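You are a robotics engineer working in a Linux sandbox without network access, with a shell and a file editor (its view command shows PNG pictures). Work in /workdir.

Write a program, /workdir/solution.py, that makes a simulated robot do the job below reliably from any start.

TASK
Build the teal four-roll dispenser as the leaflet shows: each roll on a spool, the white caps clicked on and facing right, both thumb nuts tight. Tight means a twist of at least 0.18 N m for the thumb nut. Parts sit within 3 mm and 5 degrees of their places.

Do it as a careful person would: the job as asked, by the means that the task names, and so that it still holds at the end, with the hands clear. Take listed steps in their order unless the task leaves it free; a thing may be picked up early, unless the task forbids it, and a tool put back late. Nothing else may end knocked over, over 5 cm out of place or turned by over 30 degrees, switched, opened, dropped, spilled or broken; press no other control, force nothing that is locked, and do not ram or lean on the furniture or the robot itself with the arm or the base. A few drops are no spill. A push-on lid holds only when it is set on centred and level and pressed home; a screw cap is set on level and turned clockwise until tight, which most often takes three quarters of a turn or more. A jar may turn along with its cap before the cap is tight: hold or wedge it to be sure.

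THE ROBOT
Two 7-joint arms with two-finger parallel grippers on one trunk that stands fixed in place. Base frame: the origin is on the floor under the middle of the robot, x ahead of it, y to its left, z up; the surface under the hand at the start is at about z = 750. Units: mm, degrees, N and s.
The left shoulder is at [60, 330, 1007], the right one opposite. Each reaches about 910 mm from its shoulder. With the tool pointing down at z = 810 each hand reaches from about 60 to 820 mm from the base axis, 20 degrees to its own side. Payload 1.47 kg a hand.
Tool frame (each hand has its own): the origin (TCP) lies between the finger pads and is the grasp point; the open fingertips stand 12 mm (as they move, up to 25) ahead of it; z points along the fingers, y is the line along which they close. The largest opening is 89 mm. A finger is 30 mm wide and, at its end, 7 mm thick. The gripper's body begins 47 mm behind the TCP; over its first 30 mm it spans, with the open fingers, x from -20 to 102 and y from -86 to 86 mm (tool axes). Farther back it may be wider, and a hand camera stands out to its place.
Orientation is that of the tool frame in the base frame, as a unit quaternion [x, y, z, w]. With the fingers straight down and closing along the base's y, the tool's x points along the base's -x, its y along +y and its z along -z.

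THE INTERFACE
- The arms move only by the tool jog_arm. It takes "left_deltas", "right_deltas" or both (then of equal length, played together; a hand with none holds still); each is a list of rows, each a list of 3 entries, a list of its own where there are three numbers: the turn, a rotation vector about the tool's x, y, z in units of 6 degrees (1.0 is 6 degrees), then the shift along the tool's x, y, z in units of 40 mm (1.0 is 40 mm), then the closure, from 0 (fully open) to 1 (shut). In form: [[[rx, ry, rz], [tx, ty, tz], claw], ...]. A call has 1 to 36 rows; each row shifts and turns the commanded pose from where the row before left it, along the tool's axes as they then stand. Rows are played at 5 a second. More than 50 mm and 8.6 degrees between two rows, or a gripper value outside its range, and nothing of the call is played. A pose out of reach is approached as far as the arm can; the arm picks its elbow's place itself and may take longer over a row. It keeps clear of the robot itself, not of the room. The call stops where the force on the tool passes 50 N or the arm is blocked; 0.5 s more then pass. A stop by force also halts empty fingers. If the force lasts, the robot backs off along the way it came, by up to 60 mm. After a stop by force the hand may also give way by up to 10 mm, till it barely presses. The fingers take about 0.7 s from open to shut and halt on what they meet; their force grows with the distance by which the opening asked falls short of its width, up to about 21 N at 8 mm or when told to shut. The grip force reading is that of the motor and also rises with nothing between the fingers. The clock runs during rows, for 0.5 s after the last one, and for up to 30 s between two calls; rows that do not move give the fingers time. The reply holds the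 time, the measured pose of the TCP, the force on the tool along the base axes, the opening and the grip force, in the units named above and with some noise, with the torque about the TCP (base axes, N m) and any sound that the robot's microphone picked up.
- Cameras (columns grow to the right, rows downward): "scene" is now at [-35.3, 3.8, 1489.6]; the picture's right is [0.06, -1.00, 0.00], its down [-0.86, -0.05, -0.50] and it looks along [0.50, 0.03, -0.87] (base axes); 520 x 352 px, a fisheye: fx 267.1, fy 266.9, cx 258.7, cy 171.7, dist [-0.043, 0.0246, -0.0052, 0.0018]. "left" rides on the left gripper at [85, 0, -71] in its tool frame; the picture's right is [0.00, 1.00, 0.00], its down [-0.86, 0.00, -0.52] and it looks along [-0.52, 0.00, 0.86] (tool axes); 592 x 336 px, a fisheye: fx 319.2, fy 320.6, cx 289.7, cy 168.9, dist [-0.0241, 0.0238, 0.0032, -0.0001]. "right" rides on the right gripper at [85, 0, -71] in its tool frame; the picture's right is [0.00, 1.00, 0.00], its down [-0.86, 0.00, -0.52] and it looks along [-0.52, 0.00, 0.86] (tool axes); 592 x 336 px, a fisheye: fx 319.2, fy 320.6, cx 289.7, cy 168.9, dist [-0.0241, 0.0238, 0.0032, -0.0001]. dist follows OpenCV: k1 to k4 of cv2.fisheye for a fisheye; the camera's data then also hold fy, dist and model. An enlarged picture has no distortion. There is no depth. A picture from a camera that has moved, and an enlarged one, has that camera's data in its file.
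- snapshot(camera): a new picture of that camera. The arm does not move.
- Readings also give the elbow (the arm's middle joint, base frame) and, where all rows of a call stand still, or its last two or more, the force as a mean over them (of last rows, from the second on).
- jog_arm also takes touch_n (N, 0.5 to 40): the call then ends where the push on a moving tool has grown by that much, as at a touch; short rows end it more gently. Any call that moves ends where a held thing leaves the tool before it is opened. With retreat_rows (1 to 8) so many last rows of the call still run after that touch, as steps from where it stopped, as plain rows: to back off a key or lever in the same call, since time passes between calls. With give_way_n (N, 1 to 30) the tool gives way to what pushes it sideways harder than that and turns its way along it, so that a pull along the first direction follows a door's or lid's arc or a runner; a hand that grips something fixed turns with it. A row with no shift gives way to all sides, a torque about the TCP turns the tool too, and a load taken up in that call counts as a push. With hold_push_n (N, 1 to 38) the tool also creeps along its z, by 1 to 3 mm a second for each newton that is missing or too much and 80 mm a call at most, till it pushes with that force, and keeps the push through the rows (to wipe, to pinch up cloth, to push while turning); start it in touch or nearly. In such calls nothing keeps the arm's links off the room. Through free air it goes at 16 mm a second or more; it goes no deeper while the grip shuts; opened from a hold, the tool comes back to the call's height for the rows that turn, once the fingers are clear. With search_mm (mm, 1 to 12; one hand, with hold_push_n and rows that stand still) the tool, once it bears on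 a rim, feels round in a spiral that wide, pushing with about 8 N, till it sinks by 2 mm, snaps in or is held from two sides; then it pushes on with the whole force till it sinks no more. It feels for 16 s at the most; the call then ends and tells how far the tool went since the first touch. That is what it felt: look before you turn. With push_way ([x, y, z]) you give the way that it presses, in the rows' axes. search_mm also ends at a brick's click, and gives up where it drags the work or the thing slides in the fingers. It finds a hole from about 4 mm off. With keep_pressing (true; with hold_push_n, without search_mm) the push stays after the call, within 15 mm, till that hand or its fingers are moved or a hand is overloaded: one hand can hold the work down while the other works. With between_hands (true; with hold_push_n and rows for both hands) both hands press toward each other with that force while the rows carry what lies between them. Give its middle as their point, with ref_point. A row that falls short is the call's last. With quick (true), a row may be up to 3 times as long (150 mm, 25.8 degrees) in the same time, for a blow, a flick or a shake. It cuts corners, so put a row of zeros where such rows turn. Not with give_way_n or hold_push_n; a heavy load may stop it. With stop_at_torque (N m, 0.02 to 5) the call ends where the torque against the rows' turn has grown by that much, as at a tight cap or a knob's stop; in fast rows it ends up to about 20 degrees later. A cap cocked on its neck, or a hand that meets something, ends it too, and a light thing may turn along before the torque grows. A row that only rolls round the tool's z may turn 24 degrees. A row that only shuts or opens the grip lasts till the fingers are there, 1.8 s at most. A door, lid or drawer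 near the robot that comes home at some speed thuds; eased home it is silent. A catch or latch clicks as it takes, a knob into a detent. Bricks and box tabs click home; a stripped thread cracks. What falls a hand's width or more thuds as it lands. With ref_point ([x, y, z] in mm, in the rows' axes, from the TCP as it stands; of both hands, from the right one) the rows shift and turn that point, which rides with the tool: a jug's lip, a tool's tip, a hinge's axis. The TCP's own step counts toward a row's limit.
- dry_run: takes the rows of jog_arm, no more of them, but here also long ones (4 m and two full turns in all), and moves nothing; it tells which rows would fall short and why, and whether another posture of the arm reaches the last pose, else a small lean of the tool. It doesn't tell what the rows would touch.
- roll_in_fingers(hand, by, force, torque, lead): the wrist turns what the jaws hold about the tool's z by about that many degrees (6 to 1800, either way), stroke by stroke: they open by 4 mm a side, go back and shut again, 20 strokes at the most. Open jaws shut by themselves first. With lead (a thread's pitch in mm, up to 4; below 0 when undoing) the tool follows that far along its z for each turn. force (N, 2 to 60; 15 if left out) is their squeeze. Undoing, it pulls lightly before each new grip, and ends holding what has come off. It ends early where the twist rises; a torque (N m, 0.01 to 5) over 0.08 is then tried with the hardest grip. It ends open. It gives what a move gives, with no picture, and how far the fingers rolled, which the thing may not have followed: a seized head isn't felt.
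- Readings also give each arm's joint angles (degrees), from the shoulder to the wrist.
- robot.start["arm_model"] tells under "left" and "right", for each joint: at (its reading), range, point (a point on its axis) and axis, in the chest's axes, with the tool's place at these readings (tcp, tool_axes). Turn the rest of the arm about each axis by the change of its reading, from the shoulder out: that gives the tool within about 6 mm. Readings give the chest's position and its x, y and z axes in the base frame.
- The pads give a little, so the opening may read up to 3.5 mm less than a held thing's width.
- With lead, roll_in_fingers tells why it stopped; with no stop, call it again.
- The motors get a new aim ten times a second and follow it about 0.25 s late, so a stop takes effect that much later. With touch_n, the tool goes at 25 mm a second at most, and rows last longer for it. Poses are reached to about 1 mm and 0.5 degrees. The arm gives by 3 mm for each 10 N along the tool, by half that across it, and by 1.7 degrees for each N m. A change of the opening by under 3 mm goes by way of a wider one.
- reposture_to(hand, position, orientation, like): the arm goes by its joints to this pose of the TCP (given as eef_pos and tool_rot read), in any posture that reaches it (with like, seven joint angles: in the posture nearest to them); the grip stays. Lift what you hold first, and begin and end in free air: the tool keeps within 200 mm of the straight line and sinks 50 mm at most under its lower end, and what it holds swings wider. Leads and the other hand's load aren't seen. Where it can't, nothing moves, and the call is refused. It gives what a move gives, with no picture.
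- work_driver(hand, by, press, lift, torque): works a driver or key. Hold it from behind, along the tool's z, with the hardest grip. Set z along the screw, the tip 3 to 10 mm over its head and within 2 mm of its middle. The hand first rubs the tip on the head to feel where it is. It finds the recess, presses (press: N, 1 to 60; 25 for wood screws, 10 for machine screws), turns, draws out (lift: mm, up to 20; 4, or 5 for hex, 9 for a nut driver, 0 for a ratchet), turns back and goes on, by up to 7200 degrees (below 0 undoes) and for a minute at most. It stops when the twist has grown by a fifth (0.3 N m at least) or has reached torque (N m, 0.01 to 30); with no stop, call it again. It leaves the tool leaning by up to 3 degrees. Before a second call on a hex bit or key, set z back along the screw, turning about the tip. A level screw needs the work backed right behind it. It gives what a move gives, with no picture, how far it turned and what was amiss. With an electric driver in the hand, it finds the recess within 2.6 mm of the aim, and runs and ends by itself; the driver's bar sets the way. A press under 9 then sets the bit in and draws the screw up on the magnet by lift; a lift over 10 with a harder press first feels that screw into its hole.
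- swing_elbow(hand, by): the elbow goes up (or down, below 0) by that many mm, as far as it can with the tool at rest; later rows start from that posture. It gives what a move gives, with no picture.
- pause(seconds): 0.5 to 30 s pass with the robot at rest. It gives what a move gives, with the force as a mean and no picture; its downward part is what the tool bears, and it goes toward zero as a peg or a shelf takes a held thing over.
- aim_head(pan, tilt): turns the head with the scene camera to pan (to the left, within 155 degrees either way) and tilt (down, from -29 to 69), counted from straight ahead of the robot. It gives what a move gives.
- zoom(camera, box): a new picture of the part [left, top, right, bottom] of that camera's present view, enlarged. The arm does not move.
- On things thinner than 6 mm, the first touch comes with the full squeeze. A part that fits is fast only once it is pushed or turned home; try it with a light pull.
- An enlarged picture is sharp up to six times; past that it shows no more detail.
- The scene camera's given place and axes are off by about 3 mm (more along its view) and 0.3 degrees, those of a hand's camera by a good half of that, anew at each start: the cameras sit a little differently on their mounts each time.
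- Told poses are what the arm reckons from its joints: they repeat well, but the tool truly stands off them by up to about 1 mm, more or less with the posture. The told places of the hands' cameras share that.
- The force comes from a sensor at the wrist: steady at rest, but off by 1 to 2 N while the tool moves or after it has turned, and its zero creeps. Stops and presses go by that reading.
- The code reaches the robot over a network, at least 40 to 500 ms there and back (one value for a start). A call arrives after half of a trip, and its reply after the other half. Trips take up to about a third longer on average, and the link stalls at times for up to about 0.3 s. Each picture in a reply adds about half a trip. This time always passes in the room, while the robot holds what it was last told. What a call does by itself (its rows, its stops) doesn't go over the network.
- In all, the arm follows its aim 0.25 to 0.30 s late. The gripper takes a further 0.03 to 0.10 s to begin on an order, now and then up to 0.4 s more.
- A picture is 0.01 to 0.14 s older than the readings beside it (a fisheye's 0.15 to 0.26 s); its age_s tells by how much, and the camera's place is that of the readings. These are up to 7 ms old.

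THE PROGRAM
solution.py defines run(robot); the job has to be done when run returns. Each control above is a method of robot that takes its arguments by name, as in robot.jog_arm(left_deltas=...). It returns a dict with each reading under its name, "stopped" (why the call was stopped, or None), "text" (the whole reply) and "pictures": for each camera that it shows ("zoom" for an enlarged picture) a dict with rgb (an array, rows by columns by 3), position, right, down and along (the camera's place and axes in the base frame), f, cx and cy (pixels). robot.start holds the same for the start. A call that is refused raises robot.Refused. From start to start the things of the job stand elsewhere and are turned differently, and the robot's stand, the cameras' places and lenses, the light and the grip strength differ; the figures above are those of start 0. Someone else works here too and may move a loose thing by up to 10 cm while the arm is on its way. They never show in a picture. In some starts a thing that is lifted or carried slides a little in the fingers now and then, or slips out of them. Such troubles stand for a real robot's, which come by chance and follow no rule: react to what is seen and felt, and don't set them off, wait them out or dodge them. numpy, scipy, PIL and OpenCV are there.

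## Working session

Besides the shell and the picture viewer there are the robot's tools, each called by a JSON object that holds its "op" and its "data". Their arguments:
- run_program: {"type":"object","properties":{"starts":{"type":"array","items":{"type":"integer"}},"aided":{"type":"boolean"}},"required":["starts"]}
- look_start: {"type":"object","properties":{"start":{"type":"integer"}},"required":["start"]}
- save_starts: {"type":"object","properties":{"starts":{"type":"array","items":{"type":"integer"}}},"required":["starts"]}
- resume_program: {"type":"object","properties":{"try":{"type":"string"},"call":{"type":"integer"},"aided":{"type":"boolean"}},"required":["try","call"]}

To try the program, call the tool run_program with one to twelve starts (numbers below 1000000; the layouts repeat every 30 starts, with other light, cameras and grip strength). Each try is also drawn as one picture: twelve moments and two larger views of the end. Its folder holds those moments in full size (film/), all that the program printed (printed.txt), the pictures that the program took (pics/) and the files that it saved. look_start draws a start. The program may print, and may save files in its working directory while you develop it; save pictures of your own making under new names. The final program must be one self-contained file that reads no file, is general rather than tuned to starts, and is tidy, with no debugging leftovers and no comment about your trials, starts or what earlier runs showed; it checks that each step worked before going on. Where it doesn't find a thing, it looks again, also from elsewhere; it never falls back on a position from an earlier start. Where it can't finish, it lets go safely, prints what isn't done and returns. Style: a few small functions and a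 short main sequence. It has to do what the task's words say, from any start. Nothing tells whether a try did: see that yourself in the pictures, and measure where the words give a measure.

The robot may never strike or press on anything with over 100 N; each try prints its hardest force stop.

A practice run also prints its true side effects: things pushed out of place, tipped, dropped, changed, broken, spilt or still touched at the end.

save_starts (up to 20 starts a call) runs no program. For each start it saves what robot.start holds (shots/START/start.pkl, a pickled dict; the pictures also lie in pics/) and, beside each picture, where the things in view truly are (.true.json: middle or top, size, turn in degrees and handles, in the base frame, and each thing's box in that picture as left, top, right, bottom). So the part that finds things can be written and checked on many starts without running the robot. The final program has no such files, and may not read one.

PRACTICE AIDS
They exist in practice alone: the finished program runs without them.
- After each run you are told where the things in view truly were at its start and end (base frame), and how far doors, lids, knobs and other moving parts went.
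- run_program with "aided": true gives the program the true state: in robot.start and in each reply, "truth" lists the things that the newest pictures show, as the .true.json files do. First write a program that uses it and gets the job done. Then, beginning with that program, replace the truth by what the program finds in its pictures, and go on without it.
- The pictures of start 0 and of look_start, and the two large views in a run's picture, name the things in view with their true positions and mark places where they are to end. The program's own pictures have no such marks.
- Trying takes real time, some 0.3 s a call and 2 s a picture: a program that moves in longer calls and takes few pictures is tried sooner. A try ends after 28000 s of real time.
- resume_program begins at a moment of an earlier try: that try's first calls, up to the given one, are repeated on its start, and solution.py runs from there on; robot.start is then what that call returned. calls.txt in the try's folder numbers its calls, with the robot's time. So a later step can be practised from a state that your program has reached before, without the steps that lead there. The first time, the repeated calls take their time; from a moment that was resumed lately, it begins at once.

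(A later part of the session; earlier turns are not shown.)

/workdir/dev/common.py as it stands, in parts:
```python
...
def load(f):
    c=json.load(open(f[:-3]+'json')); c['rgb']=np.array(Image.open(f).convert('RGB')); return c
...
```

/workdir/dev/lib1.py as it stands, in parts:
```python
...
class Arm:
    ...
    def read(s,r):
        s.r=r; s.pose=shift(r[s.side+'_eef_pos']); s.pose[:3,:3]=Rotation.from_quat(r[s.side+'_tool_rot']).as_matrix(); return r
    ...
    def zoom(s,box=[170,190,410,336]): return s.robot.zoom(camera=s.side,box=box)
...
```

```bash
cd /workdir && cat dev/lib1.py dev/x.sh dev/truths.py dev/fing.py dev/mont.py; ls runs shots | head -120
```

```text
np.set_printoptions(precision=1,suppress=True,linewidth=170)
I4=np.eye(4)
def down(az): return turn([0,0,az])@turn([180,0,0])
def fk(m,q):
    T=shift(0,0,1007)
    for a,p,d in zip(m['axis'],m['point'],np.subtract(q,m['at'])): T=T@shift(p)@turn(np.array(a)*d)@shift(-np.array(p))
    E=shift(m['tcp']); E[:3,:3]=Rotation.from_matrix(np.array(m['tool_axes']).T).as_matrix(); return T@E
class Arm:
    def __init__(s,robot,side): s.robot,s.side=robot,side; s.read(robot.start); s.w=89
    def read(s,r):
        s.r=r; s.pose=shift(r[s.side+'_eef_pos']); s.pose[:3,:3]=Rotation.from_quat(r[s.side+'_tool_rot']).as_matrix(); return r
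    def say(s,tag,goal=None):
        r=s.r; g=lambda k:np.array(r[s.side+'_'+k])
        print(tag,r['time'],s.pose[:3,3],'' if goal is None else offset(goal,s.pose),'F',g('force'),'T',g('torque').tolist(),'w',g('grip_width'),r['stopped'] or '',*[l for l in r['text'].split('\n') if not l.startswith(('left_','right_','time','chest','head','hardest'))])
    def go(s,*goals,w=None,step=40,rest=0,tag=None,**kw):
        if w is not None: s.w=w
        c=float(1-s.w/89); rows=[]; p=s.pose
        for g in goals:
            d=offset(p,g); n=int(np.ceil(max(norm(d[:3])/step,norm(d[3:])/8,.1))); p0=p
            for k in range(1,n+1):
                q=nudged(p0,d*k/n); l=offset(I4,inv(p)@q); p=q; rows.append([(l[3:]/6).tolist(),(l[:3]/40).tolist(),c])
        rows+=[[[0,0,0],[0,0,0],c]]*rest
        for i in range(0,len(rows),36):
            if s.read(s.robot.jog_arm(**{s.side+'_deltas':rows[i:i+36]},**kw))['stopped']: tag=tag or 'STOP'; break
        if tag: s.say(tag,goals[-1] if goals else None)
    def rep(s,T,like): s.read(s.robot.reposture_to(hand=s.side,position=T[:3,3].tolist(),orientation=Rotation.from_matrix(T[:3,:3]).as_quat().tolist(),like=like))
    def park(s): q=[12,0,0,55,0,80,0] if s.side=='right' else [0,-10,0,110,0,80,0]; s.rep(fk(s.robot.start['arm_model'][s.side],q),q)
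    def zoom(s,box=[170,190,410,336]): return s.robot.zoom(camera=s.side,box=box)
def szoom(robot,pt,rad):
    c=robot.snapshot(camera='scene')['pictures']['scene']
    d=(np.array(pt)-c['position'])@np.array([c['right'],c['down'],c['along']]).T
    r=np.hypot(*d[:2]); uv=d[:2]/r*np.arctan2(r,d[2])*c['f']+[c['cx'],c['cy']]; h=rad*c['f']/norm(d)
    return robot.zoom(camera='scene',box=[int(x) for x in (*(uv-h),*(uv+h))])
def up(h): return shift(0,0,h)
def ik(m,T,j3=0):
    from scipy.optimize import least_squares
    best=None
    for j7 in (-100,0,100):
        f=lambda v:np.insert(v,2,j3); lo,hi=np.delete(np.array(m['range']),2,0).T
        r=least_squares(lambda v:offset(fk(m,f(v)),T)*[1,1,1,4,4,4],[25,20,70,0,80,j7],bounds=(lo,hi))
        if best is None or r.cost<best.cost: best=r
    print('ik',f(best.x),round(best.cost,2)); return f(best.x).tolist()
def say(s,tag,goal=None):
    r=s.r; g=lambda k:np.array(r[s.side+'_'+k])
    print(tag,s.pose[:3,3],'' if goal is None else offset(goal,s.pose),'F',g('force'),'T',g('torque').tolist(),'w',g('grip_width'),'J3',g('joint angles')[2],*[l.split(';')[0][:110] for l in r['text'].split('\n') if not l.startswith(('left_','right_','time','chest','head','hardest','stops so')) and 'joints allow' not in l])
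Arm.say=say
Arm.to=lambda s,T,j3=0: s.rep(T,ik(s.robot.start['arm_model'][s.side],T,j3))
def settle(s,T,show=False):
    for i in range(6):
        s.go(T,rest=1); e=offset(T,s.pose)
        if show: print('  ',e)
        if norm(e[:2])<.3: break
Arm.settle=settle
cd /workdir; cat src/a_geom.py dev/lib1.py - > solution.py
import json,glob
def truth(s):
    T={}
    for f in glob.glob(f'/workdir/shots/{s}/pics/*.true.json'):
        for t in json.load(open(f))['things']:
            c=t.get('centre') or t.get('top')
            T[(t['name'],tuple(c))]=t
    return [T[k] for k in sorted(T)]
if __name__=='__main__':
  for s in range(30):
    print(s,'|',' '.join(f"{t['name'].replace('reel support','S').replace('spool cap','C').replace('tape spool','P').replace(' tape roll','').replace('tear plate','T')}({t['centre'][0]:.0f},{t['centre'][1]:.0f},{t['centre'][2]:.0f}"+(f" y{t['yaw']:.0f}" if 'plate' in t['name'] or 'supp' in t['name'] else '')+(f" t{t['tilt']}" if t['tilt'] else '')+")" for t in truth(s)))
from meas import *
import pickle,glob
def tool(r,s):
    T=shift(r[s+'_eef_pos']); T[:3,:3]=Rotation.from_quat(r[s+'_tool_rot']).as_matrix(); return T
def cam(c):
    T=shift(c['position']); T[:3,:3]=Rotation.from_matrix(np.array([c['right'],c['down'],c['along']]).T).as_matrix(); return T
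M=[]
for st in range(6):
    d=pickle.load(open(f'/workdir/shots/{st}/start.pkl','rb'))
    for s in ('left','right'):
        M.append(inv(tool(d,s))@cam(d['pictures'][s])); print(st,s,M[-1][:3,3],offset(M[0],M[-1])[3:],d['pictures'][s]['f'],d[s+'_grip_width'])
print(d['pictures']['left'].keys(),d['left_tool_rot'],d['pictures']['left']['right'],d['pictures']['left']['position'])
R='/workdir/runs/008_start0/pics/%03d_zoom.png'
BP.update(x=535,y=-109,L=96.8,yb=-38.2,yf=111.4,yr=88.6,zd=770,zr=805,zs=819,sr=2.9,sy=100,nd=15.5,fd=7.5,nw=4.8,fw=7.9,zh=817.7)
k,ims=solve(lambda p:[base(p)],BP,[V(R%n) for n in (3,6,8,11,20,29)],np.array([0,2.,1,0,0,0,0]),sigs=(3,2,1.5,1,.7,.5,.4,.4),freek=[.01]*6+[1e9],fixed=('zd','zr'))
out=[]
for f,w in (('019_start0/pics/157',68),('016_start0/pics/082',37.4),('016_start0/pics/094',45)):
    v=V(f'/workdir/runs/{f}_zoom.png'); v.told=M[0]
    def build(p):
        so=[]
        for s in (-1,1):
            y=p['y']+s*p['h']; t=p['tip']
            so+=[box((-15,15),(y,y+s*2),(t-39,t-p['pt'])),box((-16,16),(y+s*2,y+s*p['t1']),(t-p['l'],t)),box((-8,8),(y+s*p['t1'],y+s*p['t2']),(t-36,t-p['rb']))]
        return [([apply(shift(p['x'],0,0),a) for a in so],[])]
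    P=dict(x=0,y=0,h=w/2,tip=np.sqrt(55**2-(w/2-9)**2)-30,pt=1,t1=7,l=40,t2=13,rb=9); print(w,P['tip'])
    out+=solve(build,P,[v],k,freek=False,pv=[1e9]*7,sigs=(1.5,1,1,.7,.5,.3,.3))[1]
Image.fromarray(np.hstack(out)).resize((1998,666),Image.LANCZOS).save('/workdir/pics/m.png')
import sys
from PIL import Image
# usage: mont.py out cols size rot files...
out,cols,size,rot=sys.argv[1],int(sys.argv[2]),int(sys.argv[3]),int(sys.argv[4]); fs=sys.argv[5:]
from PIL import ImageDraw
ims=[Image.open(f).convert('RGB').rotate(rot,expand=True) for f in fs]
ims=[i.resize((size,int(size*i.height/i.width)),Image.LANCZOS) for i in ims]
h=max(i.height for i in ims); rows=(len(ims)+cols-1)//cols
M=Image.new('RGB',(cols*size,rows*h))
for k,i in enumerate(ims):
    ImageDraw.Draw(i).text((2,2),'/'.join(fs[k].split('/')[-3::2])[:40],fill=(255,0,255))
    M.paste(i,((k%cols)*size,(k//cols)*h))
M.save(out)
runs:
002_start1
004_start0
005_start0
006_start0
007_start0
008_start0
009_start9
010_start6
011_start0
011_start12
011_start14
011_start17
011_start2
011_start20
011_start22
011_start25
011_start28
011_start29
011_start8
011_start9
012_start0
013_start0
014_start0
015_start0
016_start0
017_start0
018_start0
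019_start0
020_start0
021_start0

shots:
0
1
10
11
12
13
14
15
16
17
18
19
2
20
21
22
23
24
25
26
27
28
29
3
4
5
6
7
8
9
```

```bash
cd /workdir && python dev/truths.py; ls runs/011_start0/pics runs/011_start0; cat shots/0/pics/*scene.true.json | head -c 2500; python dev/mont.py pics/m.png 3 640 0 runs/011_start0/pics/*zoom.png runs/011_start9/pics/*zoom.png
```

```text
0 | blue(794,-39,759) cream(817,111,759) green(298,154,759) orange(708,-33,759) S(678,-122,785 y180) S(720,-122,785 y180) S(762,-122,785 y180) C(299,-162,761 t26) C(323,-97,765) C(323,-27,765) C(323,43,765) P(430,133,771) P(497,165,765 t18) P(570,133,771) P(640,133,771) T(533,59,764 y172)
1 | blue(795,-20,759) cream(750,125,759) green(356,124,759) orange(700,11,759) S(678,-122,785 y180) S(720,-122,785 y180) S(762,-122,785 y180) C(323,-167,765) C(323,-97,765) C(323,-27,765) C(323,43,765) P(430,133,771) P(500,133,771) P(570,133,771) P(652,167,765 t17) T(535,61,764 y180)
2 | blue(791,-12,759) cream(724,94,759) green(332,145,759) orange(685,12,759) S(678,-122,785 y180) S(720,-122,785 y180) S(762,-122,785 y180) C(323,-167,765) C(323,-97,765) C(323,-27,765) C(323,43,765) P(430,133,771) P(500,133,771) P(570,133,771) P(640,133,771) T(477,73,763 y-175 t7)
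3 | blue(776,46,759) cream(759,163,759) green(333,127,759) orange(682,53,759) S(678,-122,785 y180) S(720,-122,785 y180) S(762,-122,785 y180) C(323,-167,765) C(323,-97,765) C(323,-27,765) C(323,43,765) P(430,133,771) P(500,133,771) P(570,133,771) P(640,133,771) T(535,61,764 y180)
4 | blue(810,-68,759) cream(796,33,759) green(301,93,759) orange(710,10,759) S(678,-172,785 y180) S(720,-172,785 y180) S(762,-172,785 y180) C(294,-245,760 t25) C(323,-147,765) C(323,-77,765) C(323,-7,765) P(430,83,771) P(500,83,771) P(570,83,771) P(640,83,771) T(540,18,764 y179)
5 | blue(755,23,759) cream(790,143,759) green(322,142,759) orange(675,59,759) S(678,-122,785 y180) S(720,-122,785 y180) S(762,-122,785 y180) C(297,-200,760 t25) C(323,-97,765) C(323,-27,765) C(323,43,765) P(430,133,771) P(500,133,771) P(570,133,771) P(640,133,771) T(519,76,764 y179)
6 | blue(790,7,759) cream(721,122,759) green(293,119,759) orange(697,-4,759) S(678,-122,785 y180) S(720,-122,785 y180) S(762,-122,785 y180) C(323,-167,765) C(323,-97,765) C(323,-27,765) C(323,43,765) P(430,133,771) P(500,133,771) P(570,133,771) P(640,133,771) T(497,72,764 y-177)
7 | blue(754,60,759) cream(767,148,759) green(322,118,759) orange(702,-25,759) S(678,-122,785 y180) S(720,-122,785 y180) S(762,-122,785 y180) C(323,-167,765) C(323,-97,765) C(323,-27,765) C(323,43,765) P(430,133,771) P(500,133,771) P(570,133,771) P(640,133,771) T(535,61,764 y180)
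8 | blue(769,-14,759) cream(776,114,759) green(350,150,759) orange(682,24,759) S(678,-122,785 y180) S(720,-122,785 y180) S(762,-122,785 y180) C(323,-167,765) C(323,-97,765) C(323,-27,765) C(323,43,765) P(393,60,765) P(500,133,771) P(570,133,771) P(640,106,767 t20) T(535,61,764 y180)
9 | blue(782,-82,759) cream(793,9,759) green(299,88,759) orange(677,-82,759) S(678,-222,785 y180) S(720,-222,785 y180) S(762,-222,785 y180) C(300,-266,761 t27) C(323,-197,765) C(323,-127,765) C(323,-57,765) P(392,40,765 t17) P(484,77,765 t16) P(570,33,771) P(640,33,771) T(535,-39,764 y180)
10 | blue(782,17,759) cream(744,139,759) green(321,125,759) orange(687,29,759) S(678,-122,785 y180) S(720,-122,785 y180) S(762,-122,785 y180) C(323,-97,765) C(323,-27,765) C(323,43,765) C(326,-198,761 t25) P(430,133,771) P(500,133,771) P(570,133,771) P(640,133,771) T(534,72,764 y-176)
11 | blue(796,-27,759) cream(813,73,759) green(338,83,759) orange(699,-84,759) S(678,-172,785 y180) S(720,-172,785 y180) S(762,-172,785 y180) C(312,-246,761 t27) C(323,-147,765) C(323,-77,765) C(323,-7,765) P(430,83,771) P(500,83,771) P(570,83,771) P(641,126,765 t16) T(501,21,764 y-177)
12 | blue(793,2,759) cream(789,137,759) green(327,156,759) orange(691,54,759) S(678,-122,785 y180) S(720,-122,785 y180) S(762,-122,785 y180) C(315,-208,760 t25) C(323,-97,765) C(323,-27,765) C(323,43,765) P(412,156,767 t24) P(500,133,771) P(570,133,771) P(646,165,766 t18) T(538,76,764 y-177)
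13 | blue(796,-41,759) cream(752,143,759) green(331,126,759) orange(725,46,759) S(678,-122,785 y180) S(720,-122,785 y180) S(762,-122,785 y180) C(285,-195,759) C(323,-97,765) C(323,-27,765) C(323,43,765) P(430,133,771) P(500,133,771) P(570,133,771) P(640,133,771) T(540,80,764 y-180)
14 | blue(806,-87,759) cream(790,31,759) green(336,24,759) orange(697,-79,759) S(678,-222,785 y180) S(720,-222,785 y180) S(762,-222,785 y180) C(315,-296,761 t27) C(323,-197,765) C(323,-127,765) C(323,-57,765) P(426,64,766 t18) P(503,9,767 t23) P(570,33,771) P(640,33,771) T(535,-39,764 y180)
15 | blue(727,-26,759) cream(794,95,759) green(332,126,759) orange(673,65,759) S(678,-122,785 y180) S(720,-122,785 y180) S(762,-122,785 y180) C(318,-208,760 t14) C(323,-97,765) C(323,-27,765) C(323,43,765) P(430,133,771) P(500,133,771) P(570,133,771) P(649,175,765) T(531,67,764 y177)
16 | blue(798,-75,759) cream(722,30,759) green(309,81,759) orange(715,-77,759) S(678,-172,785 y180) S(720,-172,785 y180) S(762,-172,785 y180) C(323,-217,765) C(323,-147,765) C(323,-77,765) C(323,-7,765) P(415,107,767 t23) P(500,83,771) P(570,83,771) P(640,83,771) T(518,21,764 y-179)
17 | blue(771,-11,759) cream(791,171,759) green(347,124,759) orange(693,6,759) S(678,-122,785 y180) S(720,-122,785 y180) S(762,-122,785 y180) C(323,-97,765) C(323,-27,765) C(323,43,765) C(336,-202,760 t25) P(430,133,771) P(500,133,771) P(570,177,765) P(668,107,766 t20) T(535,61,764 y180)
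18 | blue(789,-71,759) cream(801,81,759) green(324,111,759) orange(699,-82,759) S(678,-172,785 y180) S(720,-172,785 y180) S(762,-172,785 y180) C(323,-253,760 t17) C(323,-147,765) C(323,-77,765) C(323,-7,765) P(430,83,771) P(500,83,771) P(570,83,771) P(640,83,771) T(535,11,764 y180)
19 | blue(769,-5,759) cream(775,93,759) green(354,144,759) orange(679,25,759) S(678,-122,785 y180) S(720,-122,785 y180) S(762,-122,785 y180) C(317,-200,760 t25) C(323,-97,765) C(323,-27,765) C(323,43,765) P(430,133,771) P(500,133,771) P(570,133,771) P(640,133,771) T(535,61,764 y180)
20 | blue(771,-22,759) cream(795,107,759) green(334,115,759) orange(679,47,759) S(678,-122,785 y180) S(720,-122,785 y180) S(762,-122,785 y180) C(323,-167,765) C(323,-97,765) C(323,-27,765) C(323,43,765) P(428,174,765) P(500,133,771) P(570,133,771) P(640,133,771) T(537,68,764 y179)
21 | blue(780,22,759) cream(768,146,759) green(332,131,759) orange(687,51,759) S(678,-122,785 y180) S(720,-122,785 y180) S(762,-122,785 y180) C(323,-167,765) C(323,-97,765) C(323,-27,765) C(323,43,765) P(430,133,771) P(500,133,771) P(570,133,771) P(640,133,771) T(535,69,764 y176)
22 | blue(796,75,759) cream(695,72,759) green(303,136,759) orange(691,-28,759) S(678,-122,785 y180) S(720,-122,785 y180) S(762,-122,785 y180) C(295,-179,760 t25) C(323,-97,765) C(323,-27,765) C(323,43,765) P(387,100,765) P(500,133,771) P(570,133,771) P(646,157,767 t22) T(535,61,764 y180)
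23 | blue(796,-15,759) cream(772,105,759) green(316,138,759) orange(685,-15,759) S(678,-122,785 y180) S(720,-122,785 y180) S(762,-122,785 y180) C(323,-167,765) C(323,-97,765) C(323,-27,765) C(323,43,765) P(430,133,771) P(500,133,771) P(570,133,771) P(640,133,771) T(516,75,764 y-178)
24 | blue(766,-10,759) cream(786,83,759) green(340,143,759) orange(685,40,759) S(678,-122,785 y180) S(720,-122,785 y180) S(762,-122,785 y180) C(323,-167,765) C(323,-97,765) C(323,-27,765) C(323,43,765) P(430,133,771) P(500,133,771) P(559,176,765 t16) P(640,133,771) T(531,58,764 y178)
25 | blue(778,-33,759) cream(770,70,759) green(323,145,759) orange(665,53,759) S(678,-122,785 y180) S(720,-122,785 y180) S(762,-122,785 y180) C(300,-123,761 t27) C(323,-27,765) C(323,43,765) C(331,-238,759) P(412,161,766 t19) P(500,133,771) P(570,133,771) P(640,133,771) T(494,66,764 y-175)
26 | blue(795,-115,759) cream(742,51,759) green(330,44,759) orange(700,-47,759) S(678,-222,785 y180) S(720,-222,785 y180) S(762,-222,785 y180) C(323,-267,765) C(323,-197,765) C(323,-127,765) C(323,-57,765) P(430,33,771) P(500,33,771) P(570,33,771) P(652,79,765) T(536,-36,764 y-175)
27 | blue(804,-35,759) cream(750,114,759) green(335,134,759) orange(693,-29,759) S(678,-122,785 y180) S(720,-122,785 y180) S(762,-122,785 y180) C(323,-167,765) C(323,-97,765) C(323,-27,765) C(323,43,765) P(430,133,771) P(500,133,771) P(570,133,771) P(640,133,771) T(533,61,764 y-175)
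28 | blue(788,-4,759) cream(783,114,759) green(300,149,759) orange(702,-24,759) S(678,-122,785 y180) S(720,-122,785 y180) S(762,-122,785 y180) C(290,-189,760 t15) C(323,-97,765) C(323,-27,765) C(323,43,765) P(430,133,771) P(497,157,767 t22) P(570,133,771) P(640,133,771) T(460,53,762 y-179 t6)
29 | blue(794,4,759) cream(746,146,759) green(274,127,759) orange(705,55,759) S(678,-122,785 y180) S(720,-122,785 y180) S(762,-122,785 y180) C(323,-167,765) C(323,-97,765) C(323,-27,765) C(371,69,759) P(438,161,766 t19) P(500,133,771) P(570,133,771) P(640,133,771) T(516,78,764 y179)
runs/011_start0:
calls.txt
film
film.png
pics
printed.txt
solution.py

runs/011_start0/pics:
000_left.json
000_left.png
000_right.json
000_right.png
000_scene.json
000_scene.png
005_scene.json
005_scene.png
006_zoom.json
006_zoom.png
007_zoom.json
007_zoom.png
010_zoom.json
010_zoom.png
{"time_s": 0.0, "things": [{"name": "reel support", "centre": [762.0, -122.0, 785.0], "size": [14.0, 50.0, 62.0], "yaw": 180.0, "tilt": 0, "foot_top_z": [754.0, 816.0], "box": [293, 79, 307, 91]}, {"name": "reel support", "centre": [720.0, -122.0, 785.0], "size": [14.0, 50.0, 62.0], "yaw": 180.0, "tilt": 0, "foot_top_z": [754.0, 816.0], "box": [293, 86, 307, 98]}, {"name": "reel support", "centre": [678.0, -122.0, 785.0], "size": [14.0, 50.0, 62.0], "yaw": 180.0, "tilt": 0, "foot_top_z": [754.0, 816.0], "box": [294, 93, 307, 106]}, {"name": "tape spool", "centre": [640.0, 133.0, 771.0], "size": [48.0, 48.0, 29.0], "yaw": 180.0, "tilt": 0, "foot_top_z": [756.0, 785.0], "box": [226, 101, 239, 113]}, {"name": "orange tape roll", "centre": [708.0, -33.0, 759.0], "size": [58.0, 58.0, 19.0], "yaw": 180.0, "tilt": 0, "foot_top_z": [750.0, 769.0], "box": [270, 91, 286, 106]}, {"name": "tape spool", "centre": [570.0, 133.0, 771.0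], "size": [48.0, 48.0, 29.0], "yaw": -180.0, "tilt": 0, "foot_top_z": [756.0, 785.0], "box": [223, 115, 237, 129]}, {"name": "green tape roll", "centre": [298.0, 154.0, 759.0], "size": [58.0, 58.0, 19.0], "yaw": -84.0, "tilt": 0, "foot_top_z": [750.0, 769.0], "box": [204, 182, 223, 203]}, {"name": "tape spool", "centre": [497.0, 165.0, 765.0], "size": [48.0, 48.0, 29.0], "yaw": 69.0, "tilt": 18, "foot_top_z": [742.0, 789.0], "box": [212, 131, 226, 146]}, {"name": "cream tape roll", "centre": [817.0, 111.0, 759.0], "size": [58.0, 58.0, 19.0], "yaw": -124.0, "tilt": 0, "foot_top_z": [750.0, 769.0], "box": [237, 73, 250, 85]}, {"name": "tape spool", "centre": [430.0, 133.0, 771.0], "size": [48.0, 48.0, 29.0], "yaw": -180.0, "tilt": 0, "foot_top_z": [756.0, 785.0], "box": [218, 147, 232, 163]}, {"name": "blue tape roll", "centre": [794.0, -39.0, 759.0], "size": [58.0, 58.0, 19.0], "yaw": -103.0, "tilt": 0, "foot_top_z": [750.0, 769.0], "box": [271, 77, 287, 90]}, {"name": "tear plate", "centre": [533.0, 59.0, 764.0], "size": [190.0, 24.0, 4.0], "yaw": 172.0, "tilt": 0, "foot_top_z": [762.0, 766.0], "box": [240, 111, 259, 155]}, {"name": "spool cap", "centre": [323.0, 43.0, 765.0], "size": [48.0, 48.0, 19.0], "yaw": -180.0, "tilt": 0, "foot_top_z": [756.0, 775.0], "box": [243, 178, 259, 193]}, {"name": "spool cap", "centre": [323.0, -27.0, 765.0], "size": [48.0, 48.0, 19.0], "yaw": 180.0, "tilt": 0, "foot_top_z": [756.0, 775.0], "box": [265, 180, 281, 194]}, {"name": "spool cap", "centre": [323.0, -97.0, 765.0], "size": [48.0, 48.0, 19.0], "yaw
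```

View /workdir/pics/m.png

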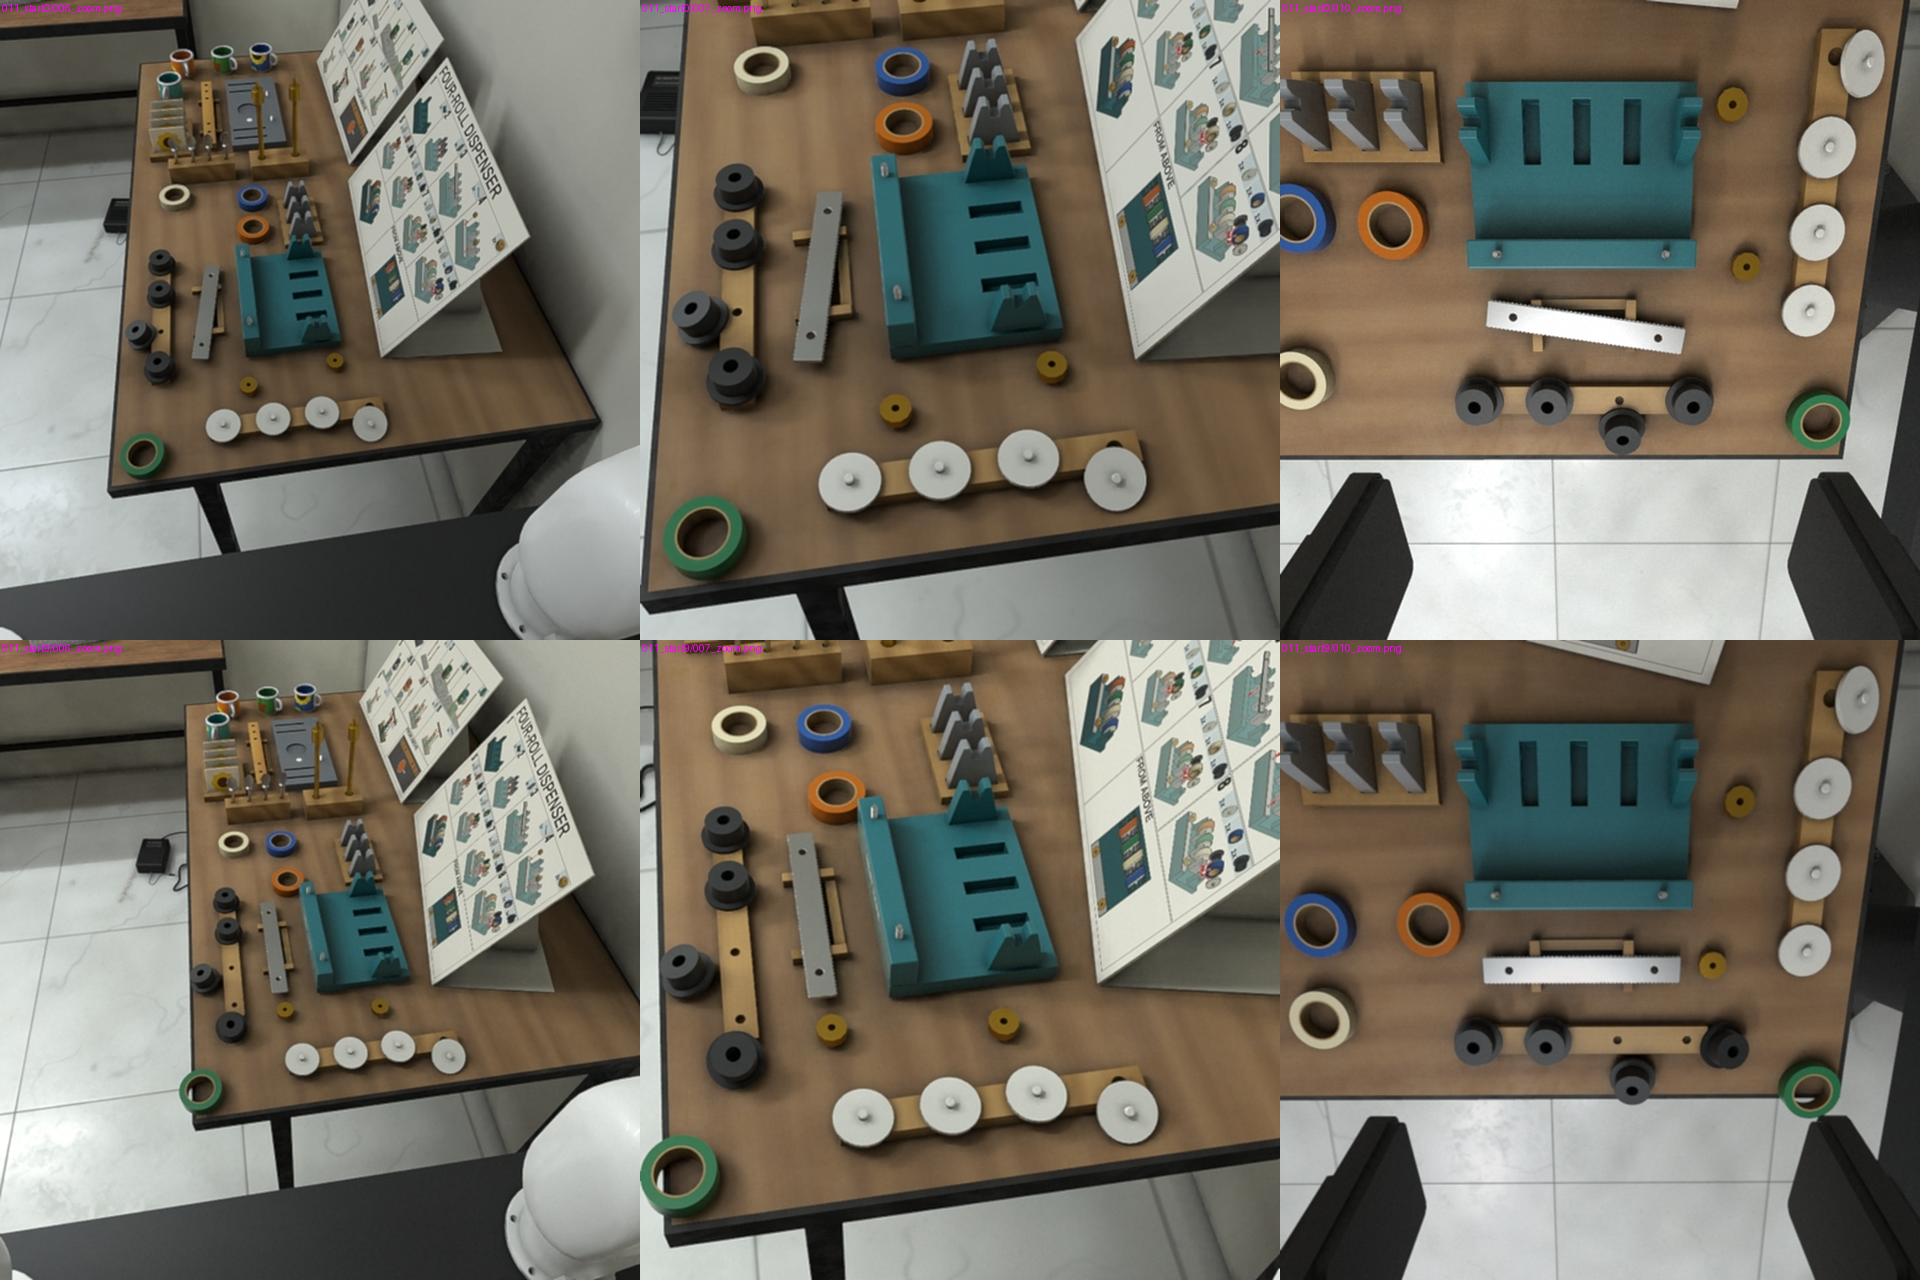

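```bash
cd /workdir && python - <<'EOF'
import pickle,numpy as np,glob,json
from PIL import Image
np.set_printoptions(precision=2,suppress=True,linewidth=170)
d=pickle.load(open('shots/0/start.pkl','rb'))
print(d.keys())
m=d['arm_model']['left']
for k,v in m.items(): print(k,v)
for f in glob.glob('runs/011_start0/pics/*zoom.png'): print(Image.open(f).size, open(f[:-3]+'json').read()[:400])
print([pickle.load(open(f'shots/{s}/start.pkl','rb'))['head pan, tilt'] for s in range(30)])
print(d['pictures']['left'].keys())
EOF
cat runs/011_start0/calls.txt | cut -c1-200; cut -c1-220 runs/020_start0/printed.txt | head -40; cut -c1-220 runs/021_start0/printed.txt | head -40
```

```text
dict_keys(['stopped', 'text', 'time', 'left_eef_pos', 'left_tool_rot', 'left_force', 'left_torque', 'left_grip_width', 'left_gripper_force', 'left_joint angles', 'left_elbow', 'right_eef_pos', 'right_tool_rot', 'right_force', 'right_torque', 'right_grip_width', 'right_gripper_force', 'right_joint angles', 'right_elbow', 'chest position', 'chest axes', 'head pan, tilt', 'pictures', 'arm_model'])
at [36.07, -12.16, -10.03, 120.47, -2.24, 71.56, -152.94]
range [[-175.0, 175.0], [-116.0, 118.0], [-175.0, 175.0], [-3.0, 181.0], [-175.0, 175.0], [-95.0, 178.0], [-175.0, 175.0]]
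point [[60.0, 330.0, 0.0], [60.0, 330.0, 0.0], [10.1, 366.3, 286.4], [56.3, 344.0, 297.3], [369.1, 188.2, 262.3], [369.1, 188.2, 262.3], [436.8, 153.8, 165.2]]
axis [[0.0, 0.0, -1.0], [0.5887, 0.8083, 0.0], [0.1703, -0.124, -0.9776], [0.4422, 0.8962, -0.0367], [-0.8454, 0.4301, 0.3168], [0.4535, 0.8912, 0.0003], [0.0004, -0.0006, 1.0]]
slides [False, False, False, False, False, False, False]
tcp [436.7, 153.9, 15.4]
tool_axes [[-1.0, -0.0015, 0.0004], [-0.0015, 1.0, 0.0006], [-0.0004, 0.0006, -1.0]]
(520, 520) {"position": [-25.8, -10.8, 1502.0], "right": [-0.1405, -0.9901, 0.0], "down": [-0.7591, 0.1078, -0.642], "along": [0.6356, -0.0902, -0.7667], "f": 815.8, "cx": 283.7, "cy": 176.6, "age_s": 0.178}
(520, 520) {"position": [-25.8, -10.8, 1502.0], "right": [-0.1405, -0.9901, 0.0], "down": [-0.7591, 0.1078, -0.642], "along": [0.6356, -0.0902, -0.7667], "f": 451.3, "cx": 244.0, "cy": 226.8, "age_s": 0.17}
(592, 592) {"position": [521.5, -15.1, 1240.2], "right": [-1.0, -0.0042, 0.0043], "down": [-0.003, 0.9611, 0.276], "along": [-0.0053, 0.2759, -0.9611], "f": 459.5, "cx": 295.2, "cy": 362.5, "age_s": 0.217}
[[3.2, 59.9], [4.8, 59.3], [7.1, 60.3], [-26.0, 40.6], [-20.2, 39.0], [29.5, 43.2], [20.5, 63.2], [-9.8, 60.4], [-0.2, 58.0], [15.2, 55.7], [-13.5, 60.4], [-19.7, 36.0], [16.2, 54.7], [1.2, 51.7], [-43.2, 63.2], [-1.3, 58.7], [-13.9, 57.9], [-10.8, 58.7], [-3.9, 60.3], [2.5, 50.4], [16.5, 36.2], [-3.6, 53.1], [18.9, 55.5], [28.2, 42.2], [-8.5, 60.3], [5.6, 59.3], [-8.1, 50.4], [-0.5, 52.7], [-33.4, 42.3], [32.1, 38.5]]
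dict_keys(['position', 'right', 'down', 'along', 'f', 'cx', 'cy', 'fy', 'dist', 'model', 'age_s', 'rgb'])
1 3.8 s reposture_to
2 7.6 s reposture_to
3 8.9 s aim_head
4 9.1 s snapshot
5 9.3 s zoom
6 9.5 s zoom
7 12.7 s jog_arm
8 13.6 s jog_arm
9 13.7 s zoom
t0.20 [464.9  -7.9 840.3] [  0.1   0.4  -0.1   0.3  -0.1 -23.7] F [-0.3  0.3  0.1] T [-0.06, -0.05, 0.08] w 25.6 J3 5.1
t0.25 [465.2  -8.3 839.9] [  0.4   0.   -0.5   0.    0.1 -24.1] F [-0.6  0.  -0.1] T [-0.02, -0.07, 0.07] w 25.6 J3 5.8
t0.30 [464.9  -8.1 840. ] [  0.1   0.2  -0.4  -0.1  -0.3 -23.8] F [-0.3 -0.1  0.3] T [-0.04, 0.0, 0.04] w 25.9 J3 6.2
t0.35 [464.8  -8.  840.7] [  0.    0.3   0.3  -0.2   0.2 -23.8] F [ 0.8  3.  -0.1] T [0.07, -0.09, 0.04] w 25.9 J3 6.8
t0.40 [465.1  -8.3 840.5] [  0.3   0.    0.1  -0.    0.  -23.6] F [-0.6 -0.3  0.1] T [-0.01, -0.05, 0.11] w 25.9 J3 4.5
t0.50 [464.8  -7.9 840.3] [  0.    0.4  -0.1  -0.   -0.1 -23.7] F [-0.2  0.1  0. ] T [-0.02, -0.03, 0.09] w 25.9 J3 5.0
roll [464.3  -8.  840.7] [  -0.5    0.3    0.3   -0.     0.2 -120. ] F [-3.  -0.3 -1.1] T [-0.02, -0.42, 0.05] w 36.7 J3 27.1 fingers rolled: 120.0 strokes: 2
roll [465.   -8.1 840.5] [   0.2    0.2    0.1   -0.1    0.4 -120.3] F [-3.5 -0.2 -1. ] T [-0.02, -0.48, 0.05] w 36.7 J3 31.5 fingers rolled: 120.0 strokes: 2
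roll [464.7  -8.3 840.2] [  -0.1    0.    -0.2   -0.4    0.3 -119.6] F [-3.4 -0.4 -0.9] T [0.0, -0.46, 0.03] w 36.7 J3 31.9 fingers rolled: 120.0 strokes: 2
0 0.25 0.12 (0.04, 24.8, 21.2) 0.2 0.08 24.8 20.5 stopped in row 2 (left hand): the torque grew by the amount asked; the commanded pose is n None
0 0.25 0.17 (0.12, 24.8, 21.0) 0.5 0.06 24.8 20.8 stopped in row 2 (left hand): the torque grew by the amount asked; the commanded pose is n None
-8 0.25 0.17 (-0.07, 24.5, 20.4) 5.1 -0.13 24.1 21.1 stopped in row 4 (left hand): the torque grew by the amount asked; the commanded pose is n None
-8 1 0.2 (-0.04, 24.5, 21.2) 4.7 0.01 24.1 21.1 stopped in row 2 (left hand): the torque grew by the amount asked; the commanded pose is n None
-8 1 0.25 (-0.07, 24.5, 21.0) 4.4 0.07 24.1 21.2 stopped in row 3 (left hand): the torque grew by the amount asked; the commanded pose is n None
-8 3 0.25 (-0.11, 24.5, 21.0) 1.2 0.12 24.8 20.5 stopped in row 2 (left hand): the torque grew by the amount asked; the commanded pose is n None
-8 3 0.33 (-0.08, 24.5, 21.0) -64.2 0.11 25.9 20.7  None
```

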